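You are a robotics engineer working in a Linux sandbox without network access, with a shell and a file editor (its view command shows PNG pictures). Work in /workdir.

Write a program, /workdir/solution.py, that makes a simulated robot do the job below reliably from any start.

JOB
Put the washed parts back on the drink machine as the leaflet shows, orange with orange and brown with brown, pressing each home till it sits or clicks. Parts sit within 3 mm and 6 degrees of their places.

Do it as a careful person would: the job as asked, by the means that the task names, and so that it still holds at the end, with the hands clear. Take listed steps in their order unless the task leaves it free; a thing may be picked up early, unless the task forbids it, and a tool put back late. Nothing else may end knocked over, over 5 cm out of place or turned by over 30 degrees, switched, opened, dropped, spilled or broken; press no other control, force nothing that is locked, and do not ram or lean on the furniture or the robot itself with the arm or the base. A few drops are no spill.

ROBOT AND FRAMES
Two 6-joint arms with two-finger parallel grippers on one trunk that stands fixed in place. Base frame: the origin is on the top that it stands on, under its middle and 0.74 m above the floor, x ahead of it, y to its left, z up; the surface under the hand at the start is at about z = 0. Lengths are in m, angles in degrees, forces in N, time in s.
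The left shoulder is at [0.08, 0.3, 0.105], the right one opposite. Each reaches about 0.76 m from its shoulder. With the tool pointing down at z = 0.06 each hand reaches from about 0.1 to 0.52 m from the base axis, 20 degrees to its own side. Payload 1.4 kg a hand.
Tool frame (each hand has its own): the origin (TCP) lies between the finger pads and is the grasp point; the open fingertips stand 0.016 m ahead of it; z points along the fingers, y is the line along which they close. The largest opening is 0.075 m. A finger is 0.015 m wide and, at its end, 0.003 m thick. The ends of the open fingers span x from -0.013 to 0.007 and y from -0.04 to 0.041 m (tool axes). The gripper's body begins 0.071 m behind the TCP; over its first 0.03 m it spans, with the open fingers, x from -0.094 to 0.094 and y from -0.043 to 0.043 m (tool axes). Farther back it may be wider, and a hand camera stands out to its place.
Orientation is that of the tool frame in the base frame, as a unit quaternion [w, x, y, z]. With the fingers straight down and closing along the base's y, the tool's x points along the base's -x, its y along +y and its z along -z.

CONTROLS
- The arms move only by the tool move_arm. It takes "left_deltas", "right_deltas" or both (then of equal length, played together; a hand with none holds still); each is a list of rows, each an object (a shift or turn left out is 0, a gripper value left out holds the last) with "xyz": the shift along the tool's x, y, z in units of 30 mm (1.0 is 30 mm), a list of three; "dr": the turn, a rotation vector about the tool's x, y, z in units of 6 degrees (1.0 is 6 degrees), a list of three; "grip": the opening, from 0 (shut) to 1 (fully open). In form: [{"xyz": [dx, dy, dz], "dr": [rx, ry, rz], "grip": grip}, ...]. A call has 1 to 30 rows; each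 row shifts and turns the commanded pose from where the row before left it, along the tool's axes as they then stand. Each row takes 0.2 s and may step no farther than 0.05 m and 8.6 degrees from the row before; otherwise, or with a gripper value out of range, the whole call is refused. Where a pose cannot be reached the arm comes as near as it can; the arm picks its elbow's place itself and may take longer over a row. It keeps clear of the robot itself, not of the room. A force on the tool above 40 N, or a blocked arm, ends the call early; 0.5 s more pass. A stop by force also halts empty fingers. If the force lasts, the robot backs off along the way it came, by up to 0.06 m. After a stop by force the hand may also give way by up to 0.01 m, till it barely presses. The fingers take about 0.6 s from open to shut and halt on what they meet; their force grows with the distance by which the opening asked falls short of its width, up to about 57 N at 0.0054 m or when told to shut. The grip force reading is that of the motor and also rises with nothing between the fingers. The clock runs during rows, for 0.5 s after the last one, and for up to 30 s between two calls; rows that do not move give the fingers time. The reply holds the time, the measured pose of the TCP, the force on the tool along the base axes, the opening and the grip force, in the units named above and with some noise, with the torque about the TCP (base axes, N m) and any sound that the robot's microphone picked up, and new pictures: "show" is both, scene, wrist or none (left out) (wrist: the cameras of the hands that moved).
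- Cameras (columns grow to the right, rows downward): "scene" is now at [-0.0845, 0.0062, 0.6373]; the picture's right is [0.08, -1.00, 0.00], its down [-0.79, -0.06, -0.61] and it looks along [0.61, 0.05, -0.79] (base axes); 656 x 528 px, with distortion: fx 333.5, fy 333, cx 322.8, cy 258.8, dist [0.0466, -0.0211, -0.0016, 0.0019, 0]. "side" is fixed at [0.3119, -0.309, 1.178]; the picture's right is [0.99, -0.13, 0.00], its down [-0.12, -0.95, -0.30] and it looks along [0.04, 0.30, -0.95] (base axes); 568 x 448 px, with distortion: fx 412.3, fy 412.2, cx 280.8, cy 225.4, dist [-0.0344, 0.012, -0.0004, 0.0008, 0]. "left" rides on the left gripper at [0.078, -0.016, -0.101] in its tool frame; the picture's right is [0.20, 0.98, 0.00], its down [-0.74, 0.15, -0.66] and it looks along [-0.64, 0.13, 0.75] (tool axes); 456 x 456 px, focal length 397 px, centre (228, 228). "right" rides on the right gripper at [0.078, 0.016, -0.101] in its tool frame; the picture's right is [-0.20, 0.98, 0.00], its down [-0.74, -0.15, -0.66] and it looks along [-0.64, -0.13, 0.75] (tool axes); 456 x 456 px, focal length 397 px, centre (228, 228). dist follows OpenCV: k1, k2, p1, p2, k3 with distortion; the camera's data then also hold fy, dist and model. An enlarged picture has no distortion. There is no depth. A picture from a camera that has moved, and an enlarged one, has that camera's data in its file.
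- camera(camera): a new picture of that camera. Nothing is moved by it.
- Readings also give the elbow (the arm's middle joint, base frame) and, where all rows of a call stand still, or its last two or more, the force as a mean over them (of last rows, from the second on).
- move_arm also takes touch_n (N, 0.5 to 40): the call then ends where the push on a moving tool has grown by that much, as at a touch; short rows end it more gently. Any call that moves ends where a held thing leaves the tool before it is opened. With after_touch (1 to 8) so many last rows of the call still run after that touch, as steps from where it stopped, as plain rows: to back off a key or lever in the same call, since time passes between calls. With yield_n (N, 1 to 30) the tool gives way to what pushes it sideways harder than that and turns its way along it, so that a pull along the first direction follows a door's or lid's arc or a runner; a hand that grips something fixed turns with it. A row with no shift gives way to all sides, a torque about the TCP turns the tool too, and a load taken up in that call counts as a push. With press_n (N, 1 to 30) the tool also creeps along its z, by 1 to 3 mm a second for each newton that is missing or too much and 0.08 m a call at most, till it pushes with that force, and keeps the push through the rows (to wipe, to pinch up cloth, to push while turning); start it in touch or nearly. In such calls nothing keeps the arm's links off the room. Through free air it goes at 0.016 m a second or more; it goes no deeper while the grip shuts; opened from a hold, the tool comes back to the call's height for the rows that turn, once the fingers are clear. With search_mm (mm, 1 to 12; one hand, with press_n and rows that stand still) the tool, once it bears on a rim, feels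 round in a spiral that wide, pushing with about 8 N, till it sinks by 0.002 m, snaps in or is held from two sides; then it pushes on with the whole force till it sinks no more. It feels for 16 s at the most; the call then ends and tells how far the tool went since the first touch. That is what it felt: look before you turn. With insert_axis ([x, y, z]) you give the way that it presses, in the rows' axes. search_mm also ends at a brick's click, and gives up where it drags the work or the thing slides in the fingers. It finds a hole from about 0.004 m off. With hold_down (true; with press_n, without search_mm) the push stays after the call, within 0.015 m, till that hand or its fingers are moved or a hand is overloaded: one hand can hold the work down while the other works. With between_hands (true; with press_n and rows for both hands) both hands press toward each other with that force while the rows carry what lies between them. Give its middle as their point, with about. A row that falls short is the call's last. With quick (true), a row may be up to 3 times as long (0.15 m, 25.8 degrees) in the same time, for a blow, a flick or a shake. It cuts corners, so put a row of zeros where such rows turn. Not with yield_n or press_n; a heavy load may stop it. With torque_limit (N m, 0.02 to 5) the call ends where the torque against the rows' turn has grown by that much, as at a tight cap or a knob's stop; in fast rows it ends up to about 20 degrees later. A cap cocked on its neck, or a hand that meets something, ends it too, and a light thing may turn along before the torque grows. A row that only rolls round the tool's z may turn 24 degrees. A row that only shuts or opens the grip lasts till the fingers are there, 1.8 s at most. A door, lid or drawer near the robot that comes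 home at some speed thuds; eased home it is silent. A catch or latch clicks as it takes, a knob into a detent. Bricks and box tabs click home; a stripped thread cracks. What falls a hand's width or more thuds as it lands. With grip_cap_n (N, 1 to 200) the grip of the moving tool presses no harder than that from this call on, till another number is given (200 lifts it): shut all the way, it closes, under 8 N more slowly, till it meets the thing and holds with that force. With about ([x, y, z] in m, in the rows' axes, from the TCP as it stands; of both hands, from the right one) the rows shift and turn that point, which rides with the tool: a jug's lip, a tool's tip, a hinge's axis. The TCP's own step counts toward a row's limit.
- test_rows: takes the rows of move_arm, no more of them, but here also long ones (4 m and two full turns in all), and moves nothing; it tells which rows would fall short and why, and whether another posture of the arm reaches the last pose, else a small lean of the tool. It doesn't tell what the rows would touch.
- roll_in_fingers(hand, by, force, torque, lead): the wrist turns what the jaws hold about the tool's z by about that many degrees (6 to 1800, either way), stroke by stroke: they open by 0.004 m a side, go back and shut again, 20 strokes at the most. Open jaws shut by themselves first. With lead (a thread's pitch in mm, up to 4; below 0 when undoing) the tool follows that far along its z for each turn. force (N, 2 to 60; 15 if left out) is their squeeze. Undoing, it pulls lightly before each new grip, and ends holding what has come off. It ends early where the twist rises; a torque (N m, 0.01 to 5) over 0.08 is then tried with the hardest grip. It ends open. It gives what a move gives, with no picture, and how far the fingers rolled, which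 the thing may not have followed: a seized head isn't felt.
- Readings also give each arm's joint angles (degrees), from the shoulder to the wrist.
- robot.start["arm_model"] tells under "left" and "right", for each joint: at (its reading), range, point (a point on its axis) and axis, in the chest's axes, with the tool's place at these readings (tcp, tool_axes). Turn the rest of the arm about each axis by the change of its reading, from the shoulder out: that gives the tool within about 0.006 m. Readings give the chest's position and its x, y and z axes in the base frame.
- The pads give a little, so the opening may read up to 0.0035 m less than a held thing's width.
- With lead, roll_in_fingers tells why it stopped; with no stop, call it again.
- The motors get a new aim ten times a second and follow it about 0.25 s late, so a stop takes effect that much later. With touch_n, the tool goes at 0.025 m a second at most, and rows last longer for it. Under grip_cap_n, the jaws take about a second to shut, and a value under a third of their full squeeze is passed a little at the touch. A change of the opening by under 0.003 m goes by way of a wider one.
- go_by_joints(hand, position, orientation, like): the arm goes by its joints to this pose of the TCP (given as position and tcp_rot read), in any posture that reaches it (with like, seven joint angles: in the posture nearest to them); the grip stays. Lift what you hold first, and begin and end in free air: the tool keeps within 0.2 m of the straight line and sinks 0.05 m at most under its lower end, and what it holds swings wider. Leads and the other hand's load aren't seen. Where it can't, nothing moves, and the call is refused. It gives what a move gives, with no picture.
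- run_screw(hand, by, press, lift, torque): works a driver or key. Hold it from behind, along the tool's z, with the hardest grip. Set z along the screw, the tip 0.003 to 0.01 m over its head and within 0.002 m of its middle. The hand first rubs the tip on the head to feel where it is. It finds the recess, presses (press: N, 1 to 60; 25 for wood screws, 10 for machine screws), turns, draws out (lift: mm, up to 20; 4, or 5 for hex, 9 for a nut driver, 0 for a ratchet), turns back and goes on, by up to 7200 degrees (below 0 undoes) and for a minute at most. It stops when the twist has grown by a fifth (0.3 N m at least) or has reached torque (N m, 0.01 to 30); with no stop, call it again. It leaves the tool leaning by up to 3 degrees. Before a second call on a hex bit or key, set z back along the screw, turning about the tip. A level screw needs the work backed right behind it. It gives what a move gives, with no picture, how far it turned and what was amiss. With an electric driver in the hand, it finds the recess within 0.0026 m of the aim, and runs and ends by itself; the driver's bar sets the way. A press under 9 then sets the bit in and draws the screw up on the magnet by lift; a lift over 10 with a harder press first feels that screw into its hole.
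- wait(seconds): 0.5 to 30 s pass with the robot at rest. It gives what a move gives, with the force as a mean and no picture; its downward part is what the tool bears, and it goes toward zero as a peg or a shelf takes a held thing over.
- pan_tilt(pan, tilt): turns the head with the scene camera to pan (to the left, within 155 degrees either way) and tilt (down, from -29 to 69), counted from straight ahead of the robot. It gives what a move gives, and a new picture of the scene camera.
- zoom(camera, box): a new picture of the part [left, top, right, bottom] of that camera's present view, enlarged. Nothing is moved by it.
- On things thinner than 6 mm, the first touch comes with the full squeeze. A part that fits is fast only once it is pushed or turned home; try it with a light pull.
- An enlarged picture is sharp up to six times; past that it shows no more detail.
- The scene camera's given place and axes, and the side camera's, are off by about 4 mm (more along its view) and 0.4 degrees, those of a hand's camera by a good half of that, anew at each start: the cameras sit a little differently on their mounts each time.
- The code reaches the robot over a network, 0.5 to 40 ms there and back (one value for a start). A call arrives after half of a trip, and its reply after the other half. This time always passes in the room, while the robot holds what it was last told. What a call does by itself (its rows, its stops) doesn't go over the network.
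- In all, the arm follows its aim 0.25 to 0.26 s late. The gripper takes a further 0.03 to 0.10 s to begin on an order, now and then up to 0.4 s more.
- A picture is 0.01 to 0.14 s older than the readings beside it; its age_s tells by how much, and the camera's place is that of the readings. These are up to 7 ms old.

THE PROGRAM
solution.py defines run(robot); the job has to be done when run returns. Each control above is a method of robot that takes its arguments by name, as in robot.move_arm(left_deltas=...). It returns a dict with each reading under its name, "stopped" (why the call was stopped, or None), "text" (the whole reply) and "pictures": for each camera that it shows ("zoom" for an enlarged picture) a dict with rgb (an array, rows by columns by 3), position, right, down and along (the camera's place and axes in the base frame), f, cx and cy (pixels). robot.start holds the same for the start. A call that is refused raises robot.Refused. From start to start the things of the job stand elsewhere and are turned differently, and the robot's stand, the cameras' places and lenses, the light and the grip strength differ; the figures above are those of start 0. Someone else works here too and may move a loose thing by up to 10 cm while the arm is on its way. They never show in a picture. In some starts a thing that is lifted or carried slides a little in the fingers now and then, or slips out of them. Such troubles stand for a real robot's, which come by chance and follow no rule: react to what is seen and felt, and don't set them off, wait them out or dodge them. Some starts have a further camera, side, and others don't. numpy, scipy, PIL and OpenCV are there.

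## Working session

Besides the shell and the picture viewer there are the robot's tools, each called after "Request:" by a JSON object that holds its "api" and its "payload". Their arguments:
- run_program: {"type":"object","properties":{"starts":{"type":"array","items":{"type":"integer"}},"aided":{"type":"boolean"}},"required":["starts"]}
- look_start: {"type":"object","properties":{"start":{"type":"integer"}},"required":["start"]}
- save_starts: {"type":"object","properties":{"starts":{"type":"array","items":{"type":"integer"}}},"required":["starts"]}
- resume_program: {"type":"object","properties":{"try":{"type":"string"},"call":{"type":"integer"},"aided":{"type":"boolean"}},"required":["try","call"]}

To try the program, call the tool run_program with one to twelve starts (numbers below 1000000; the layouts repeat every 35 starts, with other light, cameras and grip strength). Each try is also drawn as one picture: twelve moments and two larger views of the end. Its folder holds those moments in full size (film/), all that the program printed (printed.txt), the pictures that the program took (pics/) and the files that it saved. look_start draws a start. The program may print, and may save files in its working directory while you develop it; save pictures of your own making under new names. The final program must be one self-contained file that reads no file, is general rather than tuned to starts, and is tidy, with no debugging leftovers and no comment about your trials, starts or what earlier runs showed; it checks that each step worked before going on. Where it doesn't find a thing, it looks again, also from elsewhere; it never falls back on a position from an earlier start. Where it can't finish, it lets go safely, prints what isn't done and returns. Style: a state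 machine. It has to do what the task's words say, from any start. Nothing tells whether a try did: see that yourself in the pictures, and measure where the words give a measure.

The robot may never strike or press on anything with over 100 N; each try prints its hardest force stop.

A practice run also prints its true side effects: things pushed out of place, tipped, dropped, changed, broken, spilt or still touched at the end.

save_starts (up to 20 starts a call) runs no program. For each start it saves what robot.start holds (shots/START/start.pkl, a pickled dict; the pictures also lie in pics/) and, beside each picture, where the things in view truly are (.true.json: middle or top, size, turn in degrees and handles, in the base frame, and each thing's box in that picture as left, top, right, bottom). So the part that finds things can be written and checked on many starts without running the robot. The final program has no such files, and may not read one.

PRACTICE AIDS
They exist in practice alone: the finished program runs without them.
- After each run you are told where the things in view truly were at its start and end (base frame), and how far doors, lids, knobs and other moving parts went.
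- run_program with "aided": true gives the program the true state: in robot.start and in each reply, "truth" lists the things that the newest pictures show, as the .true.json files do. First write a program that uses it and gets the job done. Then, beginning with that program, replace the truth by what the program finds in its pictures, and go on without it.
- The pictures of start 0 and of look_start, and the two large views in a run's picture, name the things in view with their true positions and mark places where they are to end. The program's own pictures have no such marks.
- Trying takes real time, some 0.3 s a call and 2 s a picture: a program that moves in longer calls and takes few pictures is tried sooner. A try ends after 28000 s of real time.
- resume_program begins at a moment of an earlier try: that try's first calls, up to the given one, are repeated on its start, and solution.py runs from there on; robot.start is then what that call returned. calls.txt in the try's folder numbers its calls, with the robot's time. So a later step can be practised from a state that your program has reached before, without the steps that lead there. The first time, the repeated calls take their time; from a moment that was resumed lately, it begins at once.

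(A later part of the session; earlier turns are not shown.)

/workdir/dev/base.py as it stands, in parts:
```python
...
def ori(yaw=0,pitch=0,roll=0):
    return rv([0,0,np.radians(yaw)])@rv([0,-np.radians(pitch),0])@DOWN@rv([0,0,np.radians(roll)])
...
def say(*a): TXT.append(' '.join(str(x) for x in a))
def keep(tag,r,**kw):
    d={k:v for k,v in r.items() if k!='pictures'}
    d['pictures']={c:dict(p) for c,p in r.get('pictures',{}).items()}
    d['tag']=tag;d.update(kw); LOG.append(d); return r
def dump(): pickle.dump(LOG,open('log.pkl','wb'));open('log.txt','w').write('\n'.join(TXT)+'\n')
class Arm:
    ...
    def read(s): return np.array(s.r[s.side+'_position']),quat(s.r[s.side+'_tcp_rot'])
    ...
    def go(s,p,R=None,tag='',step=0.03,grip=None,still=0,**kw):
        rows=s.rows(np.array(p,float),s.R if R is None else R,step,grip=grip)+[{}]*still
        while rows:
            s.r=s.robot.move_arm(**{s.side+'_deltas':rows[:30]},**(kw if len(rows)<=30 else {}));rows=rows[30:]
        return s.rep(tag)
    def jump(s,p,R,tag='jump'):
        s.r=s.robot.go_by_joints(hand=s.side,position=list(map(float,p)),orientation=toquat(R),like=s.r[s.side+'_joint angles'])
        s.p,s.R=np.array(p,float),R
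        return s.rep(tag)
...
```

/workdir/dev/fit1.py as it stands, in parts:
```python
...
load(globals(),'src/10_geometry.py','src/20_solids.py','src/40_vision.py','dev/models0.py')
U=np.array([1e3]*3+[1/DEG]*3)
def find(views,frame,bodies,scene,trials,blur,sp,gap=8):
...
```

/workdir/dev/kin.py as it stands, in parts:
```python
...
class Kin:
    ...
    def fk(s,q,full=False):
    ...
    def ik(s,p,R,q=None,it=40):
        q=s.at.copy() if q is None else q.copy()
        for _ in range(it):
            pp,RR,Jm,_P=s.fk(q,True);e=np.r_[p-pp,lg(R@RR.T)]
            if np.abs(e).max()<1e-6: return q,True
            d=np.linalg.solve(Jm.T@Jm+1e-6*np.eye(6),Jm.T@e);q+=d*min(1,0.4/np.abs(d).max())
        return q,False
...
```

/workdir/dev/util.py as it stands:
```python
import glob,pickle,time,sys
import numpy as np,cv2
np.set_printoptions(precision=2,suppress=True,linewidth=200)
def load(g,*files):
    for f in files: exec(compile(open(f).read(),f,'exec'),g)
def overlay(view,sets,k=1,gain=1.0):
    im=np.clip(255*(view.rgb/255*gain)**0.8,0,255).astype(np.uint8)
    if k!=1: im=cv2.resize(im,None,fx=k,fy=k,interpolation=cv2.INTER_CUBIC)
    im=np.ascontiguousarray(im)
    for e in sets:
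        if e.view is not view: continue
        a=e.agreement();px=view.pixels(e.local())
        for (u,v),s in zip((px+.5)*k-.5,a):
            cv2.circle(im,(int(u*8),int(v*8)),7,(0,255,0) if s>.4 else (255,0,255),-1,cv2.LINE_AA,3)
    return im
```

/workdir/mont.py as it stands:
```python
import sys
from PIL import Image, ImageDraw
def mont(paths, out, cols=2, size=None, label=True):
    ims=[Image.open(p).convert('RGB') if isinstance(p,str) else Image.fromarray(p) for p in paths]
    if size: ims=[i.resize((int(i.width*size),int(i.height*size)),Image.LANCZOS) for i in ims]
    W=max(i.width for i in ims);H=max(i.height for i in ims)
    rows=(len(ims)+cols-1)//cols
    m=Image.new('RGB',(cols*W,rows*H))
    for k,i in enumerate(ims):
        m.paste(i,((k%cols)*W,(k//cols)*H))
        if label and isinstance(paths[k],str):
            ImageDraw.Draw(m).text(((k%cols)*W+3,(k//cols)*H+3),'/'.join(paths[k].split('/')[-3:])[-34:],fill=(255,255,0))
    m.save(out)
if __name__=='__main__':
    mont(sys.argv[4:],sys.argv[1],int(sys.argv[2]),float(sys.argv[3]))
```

View /workdir/pics/leaf.png

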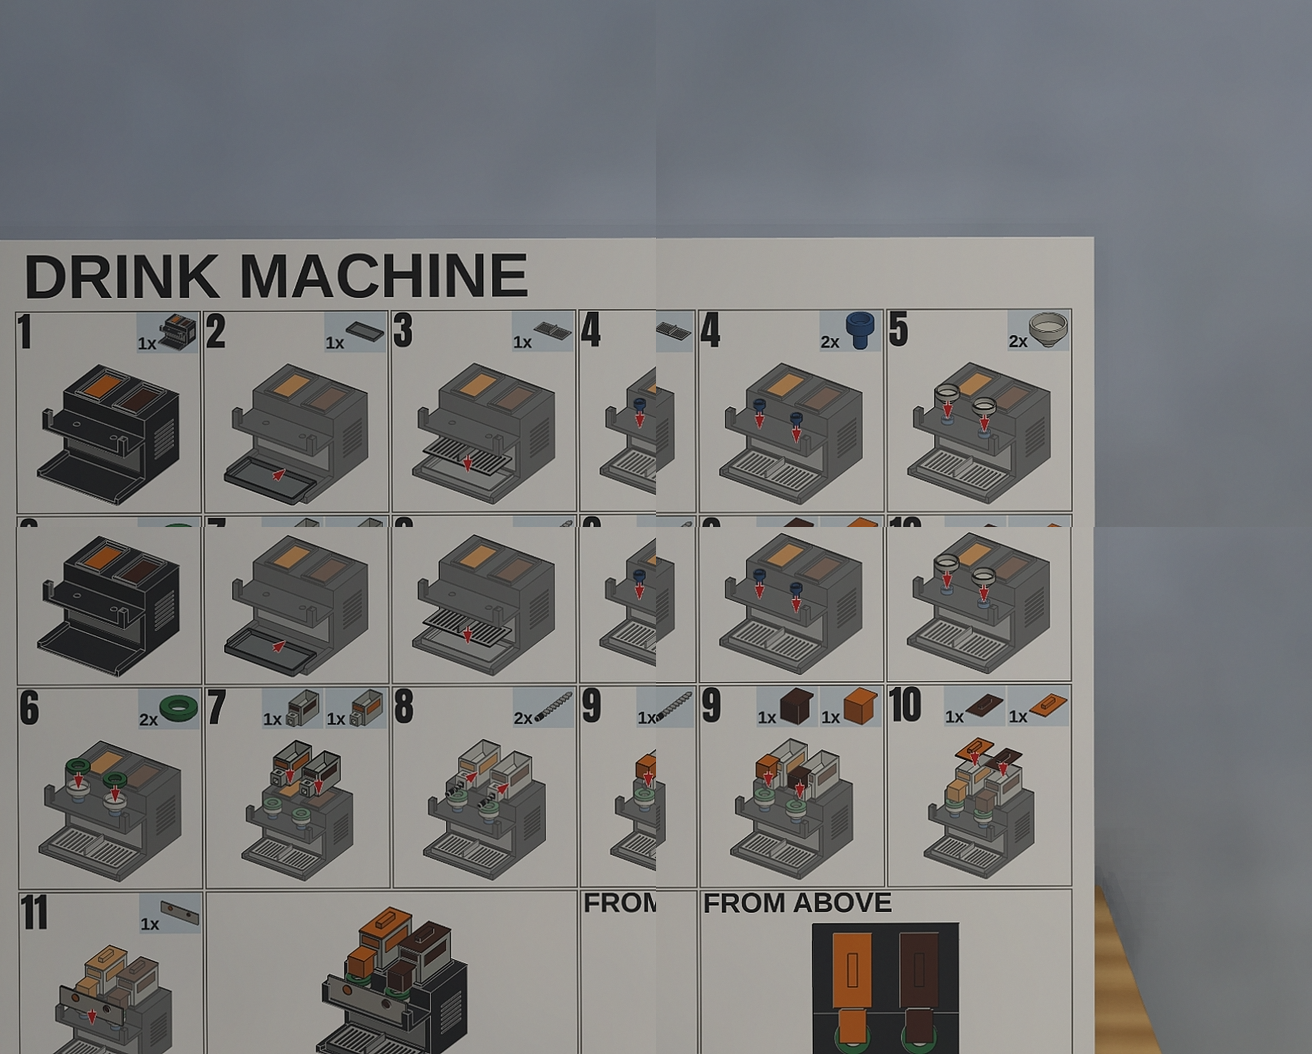

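```bash
cd /workdir; python3 mont.py pics/a.png 3 0.8 runs/005_start0/pics/0{09,10,11,12,13,14,15,16,17}_zoom.png; cat runs/005_start0/log.txt | head -30
```

```text
up l t 1.2 cmd [0.36 0.3  0.16] err [-0.3 -5.5 -0.7] [-0.7  1.1  0.2] F [5.5, -1.7, 4.8] q [0.6, 7.8, 0.0, 87.5, 75.7, 89.4, 0.9]  left joints allow a turn about the tool's z of: [120.0, -120.0]
jump l t 2.4 cmd [0.2  0.42 0.17] err [3.1 4.3 3.9] [ 1.5 -0.3  0.9] F [2.7, -0.1, 3.1] q [-39.6, -17.3, 0.0, 107.1, 79.3, 89.3, -8.8] 
jump l t 3.1 cmd [0.2   0.42  0.171] err [2.6 3.5 2.2] [ 1.2 -0.3  0.1] F [2.9, 0.5, 3.0] q [-39.6, -17.3, 0.0, 107.2, 79.3, 89.1, -9.4] 
up r t 4.0 cmd [ 0.36 -0.3   0.16] err [-3.9  4.6  5.6] [0.8 0.6 0.2] F [2.3, 2.0, 5.9] q [0.4, 6.9, 0.0, 87.1, 76.6, 89.3, 0.4]  right joints allow a turn about the tool's z of: [120.0, -120.0]
jump r t 5.2 cmd [ 0.2  -0.42  0.17] err [ 2.7 -4.3  3.5] [-1.5 -0.7 -0.9] F [2.3, 0.0, 3.0] q [-39.7, -17.6, 0.0, 107.3, 79.0, 89.2, -8.8] 
jump r t 6.0 cmd [ 0.2   -0.42   0.171] err [ 2.6 -4.   2.3] [-1.3 -0.7 -0.6] F [2.2, -0.4, 2.7] q [-39.8, -17.6, 0.0, 107.4, 79.0, 89.0, -9.2] 
via l t 9.9 cmd [0.25 0.33 0.17] err [-4.3  1.8 -0.7] [0.1 0.2 1.3] F [-3.2, -0.5, -1.6] q [-9.0, -16.6, 0.0, 107.7, 79.2, 88.8, -7.6]  left joints allow a turn about the tool's z of: [120.0, -140.0]
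w l t 11.6 cmd [0.173 0.353 0.114] err [ 2.9 -1.4  1.7] [-0.7  0.1 -1.1] F [4.9, 0.5, 3.6] q [-23.2, -22.2, 0.0, 124.5, 78.1, 89.4, -4.3]  left joints allow a turn about the tool's z of: [120.0, -130.0]
w l t 13.6 cmd [0.1729 0.2682 0.099 ] err [ 0.8 -0.7  4.6] [-0.8 -0.3  0.1] F [0.8, 2.3, 3.5] q [13.5, -25.1, 0.0, 128.9, 75.8, 89.2, 3.7]  left joints allow a turn about the tool's z of: [100.0, -90.0]
w l t 14.9 cmd [0.2086 0.346  0.0488] err [-18.7 -45.4  30.6] [ -2.2   8.6 -22.9] F [4.3, -1.7, 2.8] q [-0.7, -28.1, 0.0, 135.2, 66.7, 91.3, 6.3]  left hand out of reach, approached as far as the arm can: row 4 (row 4: the arm would meet the robot's body; short by 0.011 m and 5.0 degrees) left joints allow a turn about the tool's z of: [0.0, -60.0]
w l t 16.5 cmd [0.2416 0.2972 0.134 ] err [-26.1 -44.4  14.7] [ -0.3   5.9 -18.2] F [-4.0, 3.0, -4.3] q [16.2, -9.0, 0.0, 108.7, 86.0, 88.9, -2.0]  left hand out of reach, approached as far as the arm can: row 5 (row 5: joint 4 at its end (1 is at the shoulder); short by 0.007 m and 2.0 degrees) left joints allow a turn about the tool's z of: [30.0, -30.0]
w l t 18.2 cmd [0.306  0.3771 0.114 ] err [-15.1 -76.7   6.4] [ -1.7   8.1 -19.6] F [-5.7, -1.9, -3.4] q [1.2, 8.0, 0.0, 99.1, 81.2, 89.5, -8.6]  left joints allow a turn about the tool's z of: [110.0, -130.0]
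w l t 20.2 cmd [0.4016 0.283  0.1336] err [-51.3 -73.5   7.8] [  2.    8.1 -19.3] F [-11.3, 13.5, -1.9] q [17.9, 20.0, 0.0, 77.9, 85.3, 90.7, -1.4]  left joints allow a turn about the tool's z of: [120.0, -120.0]
via l t 21.9 cmd [0.25 0.3  0.18] err [-15.4 -52.8  20.3] [ -0.6   5.6 -19.2] F [1.4, -2.7, 4.0] q [15.7, -15.7, 0.0, 99.7, 86.5, 88.0, -3.2]  left joints allow a turn about the tool's z of: [60.0, -60.0]
via l t 23.6 cmd [0.17 0.15 0.15] err [-69.3 -12.8  37.7] [ -1.    6.5 -20.4] F [1.2, 1.4, 3.1] q [69.8, -22.5, 0.0, 107.3, 82.8, 86.5, 10.5]  left joints allow a turn about the tool's z of: [150.0, -110.0]
w l t 25.4 cmd [0.17 0.06 0.08] err [-110.5  -10.5   44.1] [ -1.6   7.8 -20.6] F [2.1, -0.1, 2.5] q [93.0, -16.6, 0.0, 119.2, 58.3, 105.9, 51.1]  left joints allow a turn about the tool's z of: [40.0, -50.0]
w l t 26.9 cmd [0.19 0.06 0.05] err [-115.7  -16.4   37.6] [ -0.6   8.3 -20.2] F [1.7, -3.0, 2.5] q [100.1, -15.9, 0.0, 129.4, 49.0, 123.8, 65.9]  left joints allow a turn about the tool's z of: [10.0, -50.0]
w l t 29.1 cmd [0.19 0.06 0.2 ] err [-96.2 -15.8  33.1] [ -1.8   6.4 -19.6] F [-2.9, 3.7, -5.9] q [85.3, -10.9, 0.0, 89.8, 79.8, 104.8, 44.2]  left joints allow a turn about the tool's z of: [180.0, -70.0]
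w l t 30.7 cmd [0.27 0.08 0.21] err [-93.6 -44.   21.5] [ -1.2   6.5 -19.4] F [-2.7, 2.8, -4.8] q [66.3, 0.0, 0.0, 79.3, 83.2, 99.0, 36.2]  left joints allow a turn about the tool's z of: [160.0, -80.0]
w l t 32.2 cmd [0.33 0.08 0.25] err [-98.7 -65.9  15.7] [ -1.6   7.6 -21.4] F [-3.9, 5.5, -7.6] q [62.3, 7.5, 0.0, 64.1, 84.9, 105.8, 38.5]  left joints allow a turn about the tool's z of: [170.0, -80.0]
via l t 34.4 cmd [0.25 0.3  0.2 ] err [-13.7 -51.4  17.6] [ -0.4   6.  -17.5] F [3.9, -2.9, 4.7] q [15.0, -17.9, 0.0, 97.0, 86.9, 88.1, -2.0]  left joints allow a turn about the tool's z of: [40.0, -30.0]
via r t 35.9 cmd [ 0.25 -0.33  0.17] err [-4.8  0.5 -3.6] [ 0.2  0.9 -0.6] F [-3.2, -0.5, -4.3] q [-8.5, -16.3, 0.0, 108.1, 79.1, 88.6, -7.8]  right joints allow a turn about the tool's z of: [140.0, -120.0]
w r t 37.7 cmd [ 0.2464 -0.3391  0.0765] err [0.3 3.6 5.4] [ 0.6 -0.5  1.3] F [0.9, 1.3, 2.2] q [-10.9, -7.8, 0.0, 121.6, 65.8, 89.2, -2.2]  right joints allow a turn about the tool's z of: [130.0, -120.0]
w r t 39.6 cmd [ 0.2692 -0.3352  0.031 ] err [-16.3   5.3   3.8] [1.6 3.9 2. ] F [-3.5, -3.2, 10.9] q [-6.4, -24.0, 0.0, 144.0, 40.8, 98.0, 20.1]  right joints allow a turn about the tool's z of: [100.0, -160.0]
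w r t 42.0 cmd [ 0.236  -0.1985  0.084 ] err [-0.7 -4.4 -1.7] [-0.6 -1.  -1.1] F [-4.5, -4.0, -3.3] q [26.1, -6.3, 0.0, 120.1, 65.5, 91.0, 17.2]  right joints allow a turn about the tool's z of: [100.0, -140.0]
w r t 43.7 cmd [ 0.319  -0.243   0.0744] err [-7.4  1.5 -0.3] [0.6 1.1 0.1] F [-4.7, 0.6, -1.4] q [12.6, -5.3, 0.0, 120.4, 51.1, 92.5, 12.4]  right joints allow a turn about the tool's z of: [110.0, -140.0]
w r t 45.9 cmd [ 0.3586 -0.2018  0.1329] err [-0.6 -3.9  3. ] [-0.3 -1.1 -1.2] F [-7.4, -4.5, -3.6] q [19.6, 12.7, 0.0, 87.2, 74.3, 89.0, -19.1]  right joints allow a turn about the tool's z of: [140.0, -100.0]
w r t 48.0 cmd [ 0.4536 -0.251   0.1336] err [-1.9  2.3  3.7] [ 0.8 -1.2  1. ] F [-12.0, -1.1, -5.7] q [6.8, 33.8, 0.0, 57.1, 83.0, 89.9, 5.8]  right joints allow a turn about the tool's z of: [110.0, -130.0]
via r t 50.3 cmd [ 0.25 -0.3   0.2 ] err [5.4 3.1 4.2] [ 0.1 -1.7 -0.1] F [0.1, 2.8, 3.5] q [0.8, -23.6, 0.0, 104.8, 77.1, 90.1, 0.9]  right joints allow a turn about the tool's z of: [130.0, -130.0]
```

View /workdir/pics/a.png

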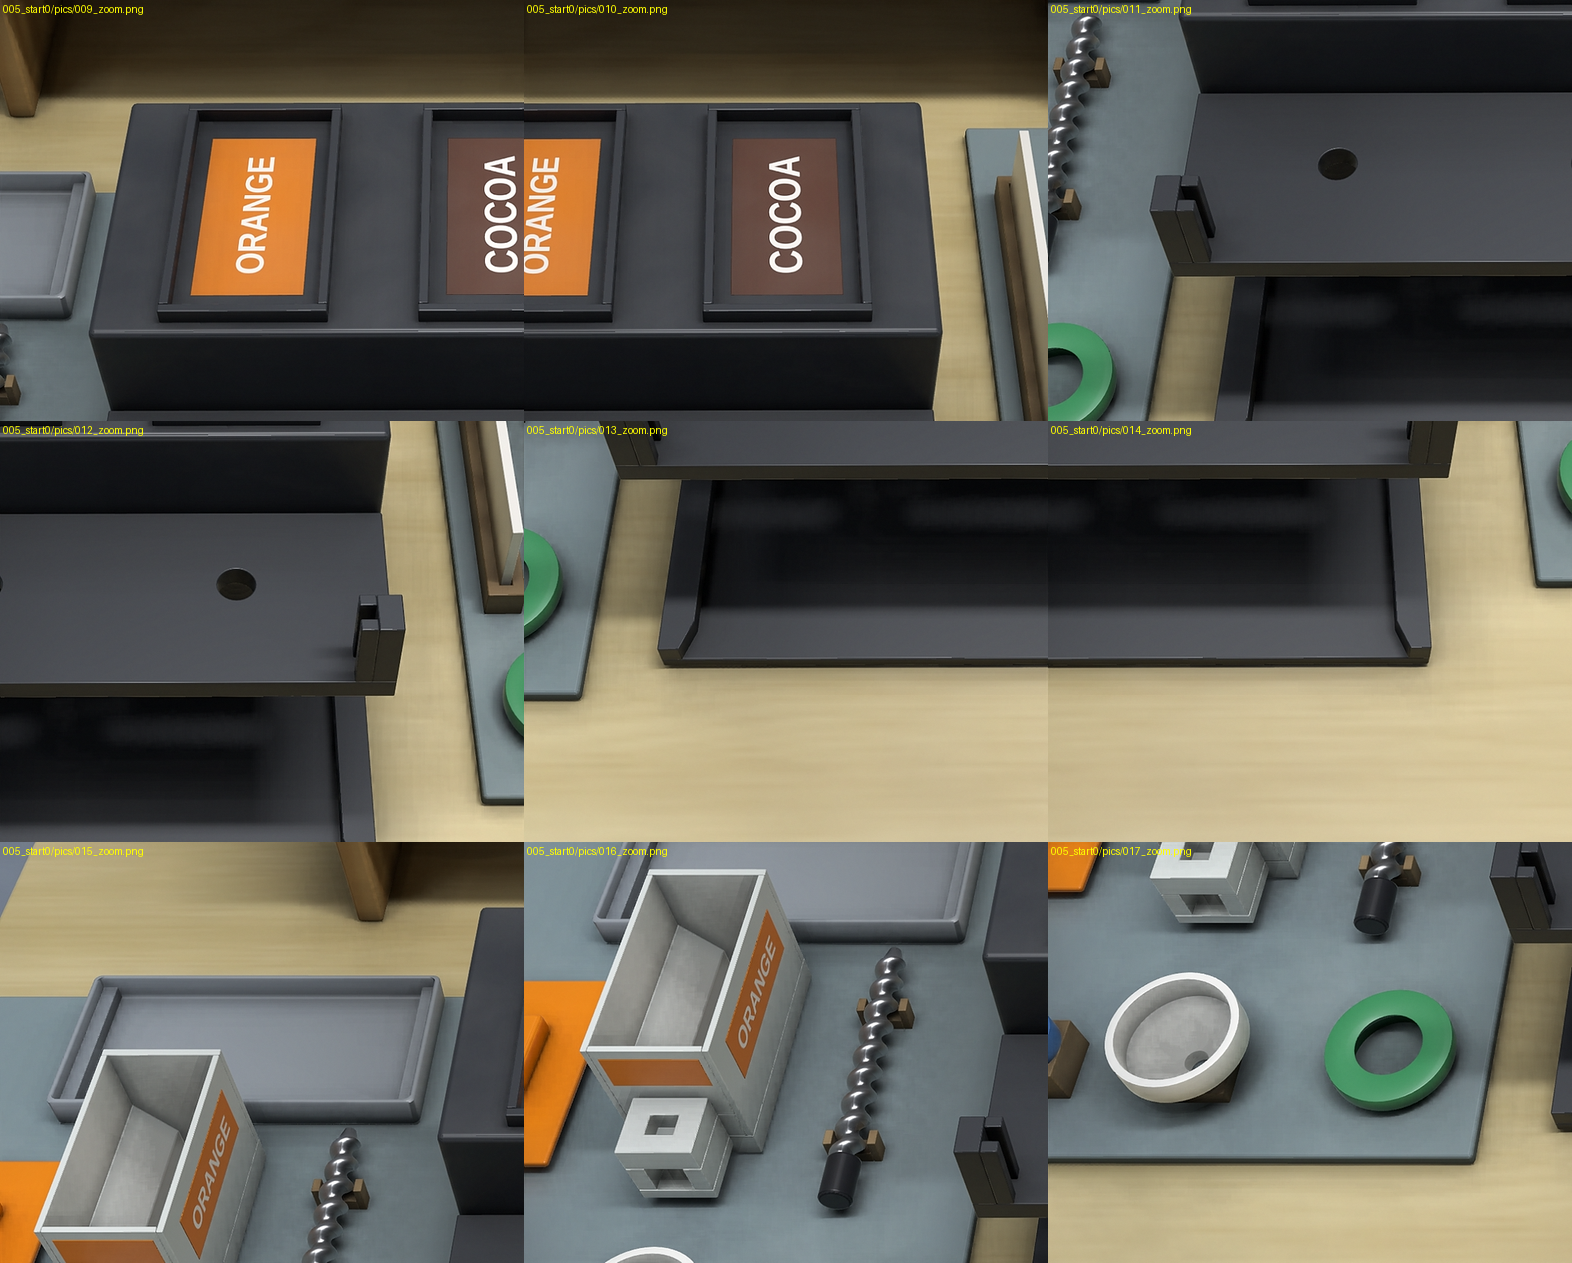

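```bash
cd /workdir; cp dev/par.pkl dev/par_zoom.pkl; sed -i "s#^U=np.array(\[1e3\]\*3+\[1/DEG\]\*3)\$#U=np.array([1e3]*3+[1/DEG]*3)\nfor k,d in pickle.load(open('dev/par.pkl','rb')).items(): PAR[k].update({a:b for a,b in d.items() if a in PAR[k]})#" dev/fit1.py; head -8 dev/fit1.py; time python3 dev/fit1.py
```

```text
import sys;sys.path[:0]=['dev','.']
from util import *
from mont import mont
load(globals(),'src/10_geometry.py','src/20_solids.py','src/40_vision.py','dev/models0.py')
U=np.array([1e3]*3+[1/DEG]*3)
for k,d in pickle.load(open('dev/par.pkl','rb')).items(): PAR[k].update({a:b for a,b in d.items() if a in PAR[k]})
def find(views,frame,bodies,scene,trials,blur,sp,gap=8):
    sets=edge_sets(views,bodies,scene,gap);s=sweep(sets,frame,trials,blur);frame.local=frame.local@trials[s.argmax()]
runs/005_start0 machine (np.float64(0.6597458411907328), 0.6657193951212702) [293.18  40.12] 0.2695504910072939 0.5836343765258789
runs/005_start0 matL (np.float64(0.5704292131559497), 0.6335664828443931) [388.23 318.18] 0.04458866545750241 0.7286758422851562
runs/005_start0 matR (np.float64(0.5431320704436781), 0.5482017338371963) [ 443.23 -254.46] 0.38218198626899097 0.8811783790588379
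0.7651685791286027 [array([-0.37, -1.64,  4.53, -0.36,  0.03,  0.09]), array([-1.21,  1.05,  4.27, -0.17, -0.18, -0.15])] [(array([290.74,  40.09]), np.float64(0.2)), (array([386.12, 315.26]), np.float64(-0.1)), (array([ 439.64, -252.18]), np.float64(0.3))]
    l w [-23. -22. 124.  78.  89.  -4.] a0.78 [-1.7 -7.6  4.1  2.   3.7 -2.4]
    l w [ 14. -25. 129.  76.  89.   4.] a0.62 [ 0.9  5.6  3.4  1.3  4.  -2.6]
    l w [ -1. -28. 135.  67.  91.   6.] a0.38 [ 4.6 -0.   4.6  0.8  1.8 -2. ]
    l w [ 16.  -9. 109.  86.  89.  -2.] a0.72 [-1.4  6.9  2.4  1.1  3.3 -3. ]
    l w [ 1.  8. 99. 81. 90. -9.] a0.63 [-1.5  0.8  1.1  2.   3.3 -2.3]
    l w [18. 20. 78. 85. 91. -1.] a0.57 [ 4.1 10.4  2.2  1.2  4.  -2.6]
    l w [ 93. -17. 119.  58. 106.  51.] a0.57 [ 8.9 26.4  9.  -4.   4.  -0.9]
    l w [100. -16. 129.  49. 124.  66.] a0.46 [ 7.5 24.  13.  -5.4  2.4  0.3]
    l w [ 85. -11.  90.  80. 105.  44.] a0.64 [11.  23.4  9.7 -3.   3.7 -0.7]
    l w [66.  0. 79. 83. 99. 36.] a0.69 [ 7.5 19.6  9.4 -2.3  4.2 -1.4]
    l w [ 62.   8.  64.  85. 106.  38.] a0.72 [ 7.4 17.5 11.3 -2.1  4.  -0.5]
    r w [-11.  -8. 122.  66.  89.  -2.] a0.70 [-3.  10.  -4.2 -1.4  3.6 -0.5]
runs/006_start12 machine (np.float64(0.6166757761813365), 0.6098321394814127) [295.9   39.82] 0.07632593604893122 0.29749488830566406
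runs/006_start12 matL (np.float64(0.5199296342667623), 0.5826195093447305) [423.42 310.88] -1.1833130589227068 0.487917423248291
runs/006_start12 matR (np.float64(0.4892393645305676), 0.546909237857651) [ 427.75 -234.51] 1.1476781756532946 0.6881132125854492
0.7534483513817598 [array([ 0.53, -0.1 ,  3.8 , -0.44, -0.01,  0.15]), array([ 0.39,  2.46,  2.95,  0.02,  0.03, -0.08])] [(array([290.66,  39.24]), np.float64(-0.1)), (array([418.05, 307.06]), np.float64(-1.5)), (array([ 420.86, -231.55]), np.float64(1.1))]
    l grip [ 28.  -8. 104.  79.  89.   0.] a0.61 [-1.  -8.2 -1.8  0.1 -3.6 -1.7]
    l grip [ 28.  -8. 104.  79.  89.   0.] a0.47 [-4.  -5.8 -4.7  1.1 -2.  -1.8]
    l grip [ 28.  -8. 104.  79.  89.   0.] a0.46 [-3.2 -7.2 -3.8  0.6 -2.4 -1.8]
    l grip [ 28.  -8. 104.  79.  89.   0.] a0.57 [-1.  -8.9 -2.3  0.1 -3.4 -1.7]
    l w [ 79. -12. 124.  54. 121.  64.] a0.35 [-0.3 -7.1 -2.1  4.6 -0.8 -1.6]
    l w [ 69. -14.  96.  74. 111.  41.] a0.42 [ -0.6 -10.6  -6.2   3.9  -2.1  -2.3]
    l w [ 56.  -5.  85.  76. 110.  38.] a0.67 [  3.8 -14.3  -8.7   2.7  -2.7  -2.6]
    r grip [ 69.  -4. 103.  80.  89.   8.] a0.65 [ 3.7 -0.1  3.  -2.   2.3  3.1]
    r grip [ 69.  -4. 103.  80.  89.   8.] a0.74 [ 3.6 -0.7  3.2 -2.2  2.2  3.1]
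    r grip [ 69.  -4. 103.  80.  89.   8.] a0.68 [ 3.5  0.2  1.5 -2.2  2.5  3.2]
    r grip [ 69.  -4. 103.  80.  89.   8.] a0.60 [ 3.4  0.8  0.4 -2.2  2.7  3.2]
    r w [ 82.   6. 109.  54. 122.  68.] a0.49 [ 6.5 -3.6 -2.4  1.   3.7  1.7]
    r w [ 75.   5.  81.  75. 113.  46.] a0.62 [ 6.5 -3.4  9.8  0.6  2.6  1.4]
    r w [ 64.  12.  64.  81. 113.  45.] a0.67 [ 5.  -2.9  9.6  0.4  2.4  1.7]
runs/006_start14 machine (np.float64(0.6161344308886378), 0.6193230637157171) [290.28  43.55] -0.18124644872899442 0.29918742179870605
runs/006_start14 matL (np.float64(0.49266018544820916), 0.5320516221649317) [359.92 317.87] -2.0076598667614274 0.5034730434417725
runs/006_start14 matR (np.float64(0.5055961682733181), 0.5812885180832416) [ 382.64 -219.55] 0.5954189806464436 0.5530145168304443
0.7400988525374228 [array([-1.42,  1.54,  5.08, -0.12,  0.29, -0.29]), array([-0.67, -1.53, -1.84, -0.13,  0.11, -0.13])] [(array([286.91,  40.55]), np.float64(0.3)), (array([355.78, 312.28]), np.float64(-1.7)), (array([ 380.94, -220.29]), np.float64(0.7))]
    l grip [ 69.  -4. 104.  82.  90.   8.] a0.65 [ -5.6 -11.3   2.3  -2.1  -3.3   4.5]
    l grip [ 69.  -4. 103.  82.  90.   9.] a0.67 [ -5.5 -10.3   2.3  -1.8  -3.4   4.6]
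    l grip [ 69.  -4. 103.  82.  90.   9.] a0.64 [-5.4 -9.2  2.2 -1.4 -3.4  4.6]
    l grip [ 69.  -4. 103.  82.  90.   9.] a0.67 [-6.5 -9.1  3.8 -2.  -3.2  4.7]
    l w [ 79. -12. 123.  55. 121.  65.] a0.38 [ 0.5 -4.7  2.7  5.2 -1.5  3.8]
    l w [ 70. -13.  96.  74. 112.  41.] a0.64 [  5.1 -14.8  -6.7   0.7  -3.6   3.9]
    l w [ 56.  -5.  84.  76. 110.  37.] a0.64 [  5.6 -10.7  -7.5   0.6  -3.5   4. ]
    r grip [ 69.  -4. 104.  80.  89.   8.] a0.68 [-5.5 21.2  1.8 -1.8 -3.8 -3. ]
    r grip [ 69.  -4. 104.  81.  89.   8.] a0.68 [-5.9 20.1  0.5 -2.3 -3.6 -3. ]
    r grip [ 69.  -4. 104.  81.  89.   8.] a0.65 [-5.5 21.8  1.6 -1.7 -3.8 -3. ]
    r grip [ 69.  -4. 103.  81.  89.   8.] a0.61 [-6.9 21.   1.7 -1.9 -3.4 -2.9]
    r w [ 81.   4. 108.  61. 121.  63.] a0.36 [ 0.3  9.8  0.5 -3.   0.3 -1.3]
    r w [ 75.   4.  81.  75. 113.  46.] a0.33 [-1.1 10.1  0.5 -4.5 -1.1 -2.3]
    r w [ 64.  12.  66.  81. 113.  46.] a0.47 [ 5.3 16.9 -2.6 -4.  -1.5 -2.4]
runs/006_start16 machine (np.float64(0.5991482275799228), 0.6207028602045158) [295.6   38.34] 0.16656159014790664 0.2633779048919678
runs/006_start16 matL (np.float64(0.4291847094990849), 0.44662679093439067) [394.61 304.18] -1.2741832009162553 0.3971407413482666
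runs/006_start16 matR (np.float64(0.4702308668606523), 0.5324853392606793) [ 440.58 -246.68] -3.95518412742407 0.5042788982391357
0.7526313474068661 [array([ 0.77,  1.96,  3.96, -0.2 , -0.21, -0.11]), array([-2.66,  0.8 ,  3.46,  0.12, -0.06,  0.06])] [(array([291.08,  39.68]), np.float64(0.2)), (array([389.61, 303.09]), np.float64(-1.1)), (array([ 436.33, -243.25]), np.float64(-4.1))]
    l grip [ 69.  -4. 103.  81.  90.   8.] a0.68 [ -3.9 -15.7   2.8  -0.2  -2.9  -1.3]
    l grip [ 69.  -4. 103.  81.  90.   8.] a0.70 [ -3.7 -15.9   2.6  -0.1  -2.9  -1.3]
    l grip [ 69.  -4. 103.  81.  90.   8.] a0.66 [ -3.5 -14.2   3.    0.3  -3.   -1.1]
    l grip [ 69.  -4. 103.  81.  90.   8.] a0.63 [ -4.4 -14.1   3.9  -0.1  -2.8  -1. ]
    l w [ 79. -12. 123.  54. 122.  65.] a0.37 [ 2.7 -6.5 -1.7  4.6  1.  -2.1]
    l w [ 70. -13.  97.  74. 111.  41.] a0.67 [  5.2 -18.   -4.    1.5  -2.2  -1.9]
    l w [ 57.  -4.  85.  76. 110.  38.] a0.71 [  5.2 -15.5  -4.6   1.5  -2.2  -1.8]
    r grip [ 69.  -4. 104.  80.  89.   8.] a0.64 [-5.3 10.3  2.5  0.8 -2.9  1.2]
    r grip [ 69.  -4. 103.  80.  89.   8.] a0.65 [-6.2 10.6 -0.2  0.5 -2.4  1.4]
    r grip [ 69.  -4. 103.  80.  89.   8.] a0.61 [-5.7  8.1  1.8  0.1 -2.8  0.9]
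    r grip [ 69.  -4. 103.  81.  89.   8.] a0.48 [-3.5  9.7  2.3  0.6 -3.3  0.9]
    r w [ 82.   5. 108.  55. 122.  67.] a0.60 [ 3.2  7.8 -4.  -1.4 -1.4  2. ]
    r w [ 75.   4.  80.  75. 113.  46.] a0.67 [ 1.9 12.  -4.  -1.4 -2.2  1.7]
    r w [ 64.  13.  65.  81. 113.  46.] a0.68 [ 1.3 10.4 -4.6 -1.5 -2.1  1.7]
real	1m57.570s
user	2m40.822s
sys	0m1.675s
```

```bash
cd /workdir
cat > dev/t_dyn.py <<'E'
def run(robot):
  try:
    L=Arm(robot,'left');R=Arm(robot,'right');K=Kin(robot.start,'left');keep('start',robot.start)
    for A,sg in((L,1),(R,-1)):
        A.go([0.36,0.3*sg,0.16],ori(0,10),tag='up')
        A.jump([0.15,0.47*sg,0.17],ori(50*sg,10))
    A=L
    A.jump([0.2,0.2,0.22],ori(-15,25));A.go([0.22,0.09,0.23],ori(-15,30))
    q0=np.radians(A.r['left_joint angles'])[J];q0,_=K.ik(A.p,A.R,q0)
    def rq():
        p,Rm=A.read();return K.ik(p,Rm,q0)[0]
    def to(q,tag,**kw):
        p,Rm=K.fk(q);t=time.time();A.go(p,Rm,tag=tag,**kw);TXT.pop();say(tag,'t',A.r['time'],'cmd',np.degrees(q-q0).round(2),'err',np.degrees(rq()-q).round(2),'F',A.r['left_force'],A.r['left_ft_torque'],'%.2f'%(time.time()-t))
    def w(q,s):
        t=time.time();A.r=robot.wait(seconds=s);say('   wait',s,'err',np.degrees(rq()-q).round(2),'F',A.r['left_force'],'%.2f'%(time.time()-t))
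    for s in(.5,1,2,4,8,16,30): w(q0,s)
    for sg in(1,-1):
        q=q0+np.radians(3)*sg*np.array([1,1,-1,-1,1,1]);to(q,'big')
        for s in(.5,1,2,4,8): w(q,s)
    for sg in(1,-1,1):
        for i in range(14):
            q=q+np.radians(.2)*sg*np.array([1,1,-1,-1,1,1]);to(q,'ramp')
  finally: dump()
E
cat dev/base.py dev/kin.py dev/t_dyn.py > solution.py
```

```text
(no output)
```

Request:
{"api": "run_program", "payload": {"starts": [0]}}

```text
start 0: the program ran to its end; ended at 143 s after 67 calls; force stops 0; side effects: none; picture: runs/007_start0/film.png
truly, at the start (base frame, m): mixing funnel middle [0.246, 0.306, 0.028], turned -90.0 degrees; steam trap middle [0.25, 0.223, 0.016], turned -90.0 degrees; auger middle [0.385, 0.242, 0.023], turned -90.0 degrees; mixing funnel middle [0.298, -0.243, 0.028], turned -90.0 degrees; steam trap middle [0.302, -0.16, 0.016], turned -90.0 degrees; auger middle [0.437, -0.18, 0.023], turned -90.0 degrees; drip pan middle [0.526, 0.306, 0.017], turned -90.0 degrees; drip grille middle [0.578, -0.274, 0.019], turned -90.0 degrees; front panel middle [0.462, -0.139, 0.036], turned 0.0 degrees; outlet nozzle middle [0.246, 0.373, 0.025], turned -90.0 degrees; orange canister middle [0.386, 0.315, 0.048], turned -90.0 degrees; powder chute middle [0.248, 0.446, 0.03], turned -90.0 degrees; canister lid middle [0.391, 0.412, 0.019], turned -90.0 degrees; outlet nozzle middle [0.298, -0.31, 0.025], turned -90.0 degrees; cocoa canister middle [0.438, -0.253, 0.048], turned -90.0 degrees; powder chute middle [0.3, -0.383, 0.03], turned -90.0 degrees
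truly, at the end (base frame, m): mixing funnel middle [0.246, 0.306, 0.028], turned -90.0 degrees; steam trap middle [0.25, 0.223, 0.016], turned -90.0 degrees; auger middle [0.385, 0.242, 0.023], turned -90.0 degrees; mixing funnel middle [0.298, -0.243, 0.028], turned -90.0 degrees; steam trap middle [0.302, -0.16, 0.016], turned -90.0 degrees; auger middle [0.437, -0.18, 0.023], turned -90.0 degrees; drip pan middle [0.526, 0.306, 0.017], turned -90.0 degrees; drip grille middle [0.578, -0.274, 0.019], turned -90.0 degrees; front panel middle [0.462, -0.139, 0.036], turned 0.0 degrees; outlet nozzle middle [0.246, 0.373, 0.025], turned -90.0 degrees; orange canister middle [0.386, 0.315, 0.048], turned -90.0 degrees; powder chute middle [0.248, 0.446, 0.03], turned -90.0 degrees; canister lid middle [0.391, 0.412, 0.019], turned -90.0 degrees; outlet nozzle middle [0.298, -0.31, 0.025], turned -90.0 degrees; cocoa canister middle [0.401, -0.273, 0.048], turned -90.0 degrees; powder chute middle [0.3, -0.383, 0.03], turned -90.0 degrees
```

```bash
cd /workdir; cat runs/007_start0/log.txt | cut -c1-200; cat runs/007_start0/printed.txt | tail -5
```

```text
up l t 1.2 cmd [0.36 0.3  0.16] err [ 0.4 -5.5 -0.5] [-0.8  0.9  0.2] F [6.2, -1.8, 5.1] q [0.6, 7.9, 0.0, 87.4, 75.6, 89.4, 0.9]  left joints allow a turn about the tool's z of: [120.0, -120.0]
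jump l t 2.6 cmd [0.15 0.47 0.17] err [1.3 5.6 2.1] [1.4 0.7 0.9] F [3.0, 2.5, 3.4] q [-60.8, -15.4, 0.0, 106.2, 78.5, 89.5, -10.0] 
up r t 3.5 cmd [ 0.36 -0.3   0.16] err [-4.3  4.7  5.1] [0.8 0.8 0.1] F [2.2, 1.5, 5.8] q [0.4, 7.0, 0.0, 87.1, 76.7, 89.3, 0.4]  right joints allow a turn about the tool's z of: [120.0, -120.0]
jump r t 5.0 cmd [ 0.15 -0.47  0.17] err [ 0.9 -6.   2.5] [-1.3  0.3 -0.9] F [3.2, -2.8, 2.6] q [-61.1, -15.4, 0.0, 106.1, 78.5, 89.2, -10.2] 
jump l t 6.8 cmd [0.2  0.2  0.22] err [ 0.2 -2.1 -4.5] [-0.4  1.2 -0.7] F [3.1, 2.9, -4.2] q [39.1, -28.3, 0.0, 104.6, 81.2, 98.8, 21.9] 
 l t 8.2 cmd [0.22 0.09 0.23] err [-5.9  5.8 -6.8] [ 1.2  1.8 -1.3] F [0.9, 4.7, -4.7] q [59.2, -11.5, 0.0, 92.9, 77.7, 109.0, 39.2]  left joints allow a turn about the tool's z of: [170.0, -80.0]
   wait 0.5 err [-0.39 -0.54  1.27  0.58 -0.97 -0.37] F [-0.9, 5.7, -5.2] 0.47
   wait 1 err [-0.34 -0.66  1.35  0.44 -0.93 -0.37] F [-0.2, 5.5, -5.9] 0.68
   wait 2 err [-0.31 -0.6   1.23  0.5  -0.92 -0.34] F [0.8, 4.5, -5.0] 1.18
   wait 4 err [-0.32 -0.63  1.25  0.35 -0.91 -0.38] F [0.5, 4.4, -4.4] 2.21
   wait 8 err [-0.27 -0.5   0.99  0.42 -0.97 -0.33] F [0.2, 3.6, -3.8] 3.52
   wait 16 err [-0.05 -0.49  0.75  0.44 -0.79 -0.21] F [-0.7, 2.9, -2.5] 6.57
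   wait 30 err [-0.   -0.47  0.6   0.24 -0.78 -0.33] F [0.3, 2.8, -2.0] 11.63
big t 74.4 cmd [ 3.  3. -3. -3.  3.  3.] err [-0.62 -0.99  1.6   0.86 -1.54 -1.05] F [-0.4, 5.1, -6.0] [0.1, 0.14, -0.1] 0.92
   wait 0.5 err [-0.66 -1.05  1.64  0.6  -1.29 -0.85] F [-0.9, 5.9, -6.8] 0.47
   wait 1 err [-0.64 -1.01  1.56  0.65 -1.29 -0.84] F [0.9, 5.5, -5.4] 0.86
   wait 2 err [-0.63 -0.92  1.41  0.71 -1.28 -0.82] F [0.2, 4.7, -5.3] 1.38
   wait 4 err [-0.51 -0.93  1.33  0.73 -1.13 -0.76] F [-0.8, 5.1, -5.0] 2.22
   wait 8 err [-0.51 -0.95  1.22  0.61 -1.19 -0.8 ] F [-0.4, 4.6, -3.9] 4.14
big t 93.8 cmd [-3. -3.  3.  3. -3. -3.] err [ 0.97  0.68 -0.63 -1.19  1.45  1.58] F [0.0, -5.2, 4.0] [-0.06, -0.11, 0.1] 0.97
   wait 0.5 err [ 0.74  0.69 -0.6  -0.98  0.69  0.95] F [0.2, -5.7, 3.9] 0.53
   wait 1 err [ 0.85  0.68 -0.55 -0.97  0.89  1.03] F [-0.2, -3.3, 4.8] 0.73
   wait 2 err [ 0.82  0.62 -0.46 -1.02  0.88  1.  ] F [0.8, -4.4, 4.2] 1.13
   wait 4 err [ 0.72  0.57 -0.42 -0.91  0.77  1.07] F [-0.7, -4.3, 3.8] 2.41
   wait 8 err [ 0.62  0.58 -0.32 -0.89  0.74  1.  ] F [0.6, -3.7, 2.2] 3.50
ramp t 112.7 cmd [-2.8 -2.8  2.8  2.8 -2.8 -2.8] err [ 0.36  0.37 -0.08 -0.74  0.52  0.74] F [-1.1, -1.5, 1.0] [-0.08, -0.1, 0.09] 0.74
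ramp t 113.5 cmd [-2.6 -2.6  2.6  2.6 -2.6 -2.6] err [ 0.24  0.28  0.   -0.44  0.4   0.5 ] F [-0.6, -0.7, -0.5] [-0.06, -0.08, 0.04] 0.53
ramp t 114.2 cmd [-2.4 -2.4  2.4  2.4 -2.4 -2.4] err [ 0.14 -0.04  0.31 -0.39  0.23  0.24] F [-1.0, 0.4, -1.2] [0.01, -0.01, 0.05] 0.39
ramp t 114.9 cmd [-2.2 -2.2  2.2  2.2 -2.2 -2.2] err [-0.04 -0.23  0.49 -0.19  0.03  0.05] F [-0.2, 0.9, -1.8] [-0.04, -0.04, 0.09] 0.40
ramp t 115.7 cmd [-2. -2.  2.  2. -2. -2.] err [-0.26 -0.33  0.61  0.09 -0.07 -0.05] F [-1.2, 2.4, -3.6] [0.05, -0.02, 0.02] 0.46
ramp t 116.4 cmd [-1.8 -1.8  1.8  1.8 -1.8 -1.8] err [-0.31 -0.52  0.76  0.28 -0.32 -0.22] F [0.9, 2.7, -2.2] [0.06, 0.06, -0.02] 0.46
ramp t 117.2 cmd [-1.6 -1.6  1.6  1.6 -1.6 -1.6] err [-0.61 -0.42  1.01  0.44 -0.6  -0.55] F [0.1, 4.9, -6.2] [0.02, 0.03, -0.1] 0.37
ramp t 117.9 cmd [-1.4 -1.4  1.4  1.4 -1.4 -1.4] err [-0.54 -0.58  1.08  0.69 -0.63 -0.65] F [1.3, 5.8, -5.7] [0.04, 0.11, -0.07] 0.40
ramp t 118.6 cmd [-1.2 -1.2  1.2  1.2 -1.2 -1.2] err [-0.56 -0.19  0.72  0.82 -0.87 -0.78] F [0.1, 6.0, -5.6] [0.02, 0.1, -0.1] 0.87
ramp t 119.4 cmd [-1. -1.  1.  1. -1. -1.] err [-0.74 -0.31  0.79  0.64 -0.96 -0.59] F [1.2, 3.7, -2.1] [0.07, 0.14, -0.08] 0.61
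ramp t 120.1 cmd [-0.8 -0.8  0.8  0.8 -0.8 -0.8] err [-0.79 -0.45  0.86  0.68 -1.21 -0.79] F [0.3, 5.1, -5.8] [0.02, 0.12, -0.08] 0.38
ramp t 120.9 cmd [-0.6 -0.6  0.6  0.6 -0.6 -0.6] err [-0.7  -0.4   0.81  0.96 -1.13 -0.75] F [0.3, 5.2, -5.0] [0.07, 0.13, -0.11] 0.41
ramp t 121.6 cmd [-0.4 -0.4  0.4  0.4 -0.4 -0.4] err [-0.7  -0.3   0.93  1.11 -1.16 -0.63] F [-0.2, 6.1, -6.1] [0.07, 0.14, -0.12] 0.43
ramp t 122.3 cmd [-0.2 -0.2  0.2  0.2 -0.2 -0.2] err [-0.7  -0.5   1.16  0.75 -1.   -0.7 ] F [0.3, 6.2, -4.6] [0.02, 0.12, -0.12] 0.47
ramp t 123.1 cmd [-0.4 -0.4  0.4  0.4 -0.4 -0.4] err [-0.44 -0.32  0.95  0.54 -0.67 -0.35] F [-2.1, 3.1, -5.3] [0.0, 0.07, 0.0] 0.43
ramp t 123.8 cmd [-0.6 -0.6  0.6  0.6 -0.6 -0.6] err [-0.22 -0.12  0.73  0.37 -0.47 -0.13] F [0.7, 1.7, -1.9] [0.06, 0.09, 0.01] 0.57
ramp t 124.6 cmd [-0.8 -0.8  0.8  0.8 -0.8 -0.8] err [-0.11  0.06  0.57  0.12 -0.3  -0.02] F [-0.6, 2.2, -2.8] [0.02, 0.01, 0.03] 0.42
ramp t 125.3 cmd [-1. -1.  1.  1. -1. -1.] err [-0.11  0.25  0.31 -0.04 -0.12  0.22] F [0.4, -2.2, 1.9] [0.02, 0.07, 0.04] 0.86
ramp t 126.1 cmd [-1.2 -1.2  1.2  1.2 -1.2 -1.2] err [-0.04  0.49  0.09 -0.23 -0.07  0.2 ] F [-1.4, -1.8, -1.1] [-0.1, -0.07, 0.07] 0.52
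ramp t 126.8 cmd [-1.4 -1.4  1.4  1.4 -1.4 -1.4] err [ 0.22  0.58 -0.03 -0.51  0.18  0.19] F [-0.8, -4.8, 3.0] [-0.01, -0.03, 0.1] 0.48
ramp t 127.6 cmd [-1.6 -1.6  1.6  1.6 -1.6 -1.6] err [ 0.42  0.73 -0.24 -0.63  0.41  0.51] F [-0.2, -3.9, 1.3] [-0.12, -0.07, 0.08] 0.41
ramp t 128.4 cmd [-1.8 -1.8  1.8  1.8 -1.8 -1.8] err [ 0.41  0.78 -0.4  -0.85  0.48  0.62] F [-1.0, -5.1, 3.2] [-0.04, -0.08, 0.11] 0.63
ramp t 129.2 cmd [-2. -2.  2.  2. -2. -2.] err [ 0.64  0.66 -0.57 -0.94  0.81  0.56] F [1.3, -5.7, 5.1] [-0.07, -0.06, 0.13] 0.42
ramp t 129.9 cmd [-2.2 -2.2  2.2  2.2 -2.2 -2.2] err [ 0.6   0.65 -0.55 -0.97  0.86  0.7 ] F [1.3, -5.4, 4.6] [-0.07, -0.09, 0.07] 0.40
ramp t 130.6 cmd [-2.4 -2.4  2.4  2.4 -2.4 -2.4] err [ 0.47  0.64 -0.63 -1.14  0.81  0.37] F [-0.5, -5.3, 5.5] [-0.06, -0.07, 0.1] 0.45
ramp t 131.4 cmd [-2.6 -2.6  2.6  2.6 -2.6 -2.6] err [ 0.45  0.82 -0.8  -0.76  0.86  0.75] F [0.4, -5.6, 3.8] [-0.03, -0.13, 0.11] 0.39
ramp t 132.1 cmd [-2.8 -2.8  2.8  2.8 -2.8 -2.8] err [ 0.52  0.62 -0.71 -0.91  0.83  0.74] F [-0.1, -4.8, 4.8] [-0.07, -0.14, 0.06] 0.85
ramp t 132.9 cmd [-3. -3.  3.  3. -3. -3.] err [ 0.6   0.78 -0.76 -0.97  0.76  0.55] F [0.3, -5.6, 5.0] [-0.05, -0.08, 0.09] 0.52
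ramp t 133.6 cmd [-2.8 -2.8  2.8  2.8 -2.8 -2.8] err [ 0.44  0.66 -0.61 -0.71  0.65  0.39] F [-0.2, -3.9, 1.6] [-0.02, -0.08, 0.1] 0.55
ramp t 134.4 cmd [-2.6 -2.6  2.6  2.6 -2.6 -2.6] err [ 0.38  0.5  -0.44 -0.47  0.5   0.33] F [1.4, -1.3, 2.8] [-0.01, -0.09, -0.01] 0.41
ramp t 135.1 cmd [-2.4 -2.4  2.4  2.4 -2.4 -2.4] err [ 0.15  0.23 -0.16 -0.35  0.39  0.19] F [0.4, -2.5, 2.3] [-0.01, -0.08, 0.02] 0.38
ramp t 135.8 cmd [-2.2 -2.2  2.2  2.2 -2.2 -2.2] err [-0.11  0.02  0.07 -0.2   0.17 -0.07] F [-1.1, -0.2, 0.2] [0.02, 0.0, 0.02] 0.39
ramp t 136.6 cmd [-2. -2.  2.  2. -2. -2.] err [-0.04 -0.22  0.3  -0.04  0.11 -0.29] F [0.3, 1.9, -1.7] [0.07, 0.01, -0.02] 0.41
ramp t 137.3 cmd [-1.8 -1.8  1.8  1.8 -1.8 -1.8] err [-0.34 -0.42  0.48  0.15 -0.12 -0.59] F [-0.5, 1.9, -2.1] [0.05, -0.01, -0.03] 0.55
ramp t 138.1 cmd [-1.6 -1.6  1.6  1.6 -1.6 -1.6] err [-0.5  -0.49  0.53  0.44 -0.41 -0.84] F [0.0, 3.8, -3.8] [0.06, 0.04, -0.1] 0.47
ramp t 138.8 cmd [-1.4 -1.4  1.4  1.4 -1.4 -1.4] err [-0.66 -0.57  0.78  0.56 -0.54 -0.63] F [0.0, 4.4, -4.2] [0.07, 0.05, -0.11] 0.46
ramp t 139.6 cmd [-1.2 -1.2  1.2  1.2 -1.2 -1.2] err [-0.46 -0.74  0.98  0.63 -0.63 -0.71] F [-0.3, 4.5, -4.6] [0.08, 0.08, -0.09] 0.77
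ramp t 140.3 cmd [-1. -1.  1.  1. -1. -1.] err [-0.7  -0.76  1.1   0.75 -0.99 -0.78] F [-0.7, 5.1, -4.5] [0.01, 0.14, -0.08] 0.37
ramp t 141.1 cmd [-0.8 -0.8  0.8  0.8 -0.8 -0.8] err [-0.74 -0.3   0.84  0.98 -1.14 -0.8 ] F [0.4, 6.1, -5.7] [0.12, 0.13, -0.09] 0.39
ramp t 141.8 cmd [-0.6 -0.6  0.6  0.6 -0.6 -0.6] err [-0.72 -0.52  1.06  0.76 -1.19 -0.65] F [0.0, 5.0, -5.6] [0.06, 0.09, -0.08] 0.36
ramp t 142.5 cmd [-0.4 -0.4  0.4  0.4 -0.4 -0.4] err [-0.76 -0.32  0.85  1.02 -1.34 -0.7 ] F [-0.4, 5.4, -5.4] [0.02, 0.14, -0.08] 0.35
ramp t 143.3 cmd [-0.2 -0.2  0.2  0.2 -0.2 -0.2] err [-0.87 -0.51  1.01  0.68 -1.37 -0.84] F [0.0, 3.6, -3.4] [0.01, 0.11, -0.07] 0.35
```

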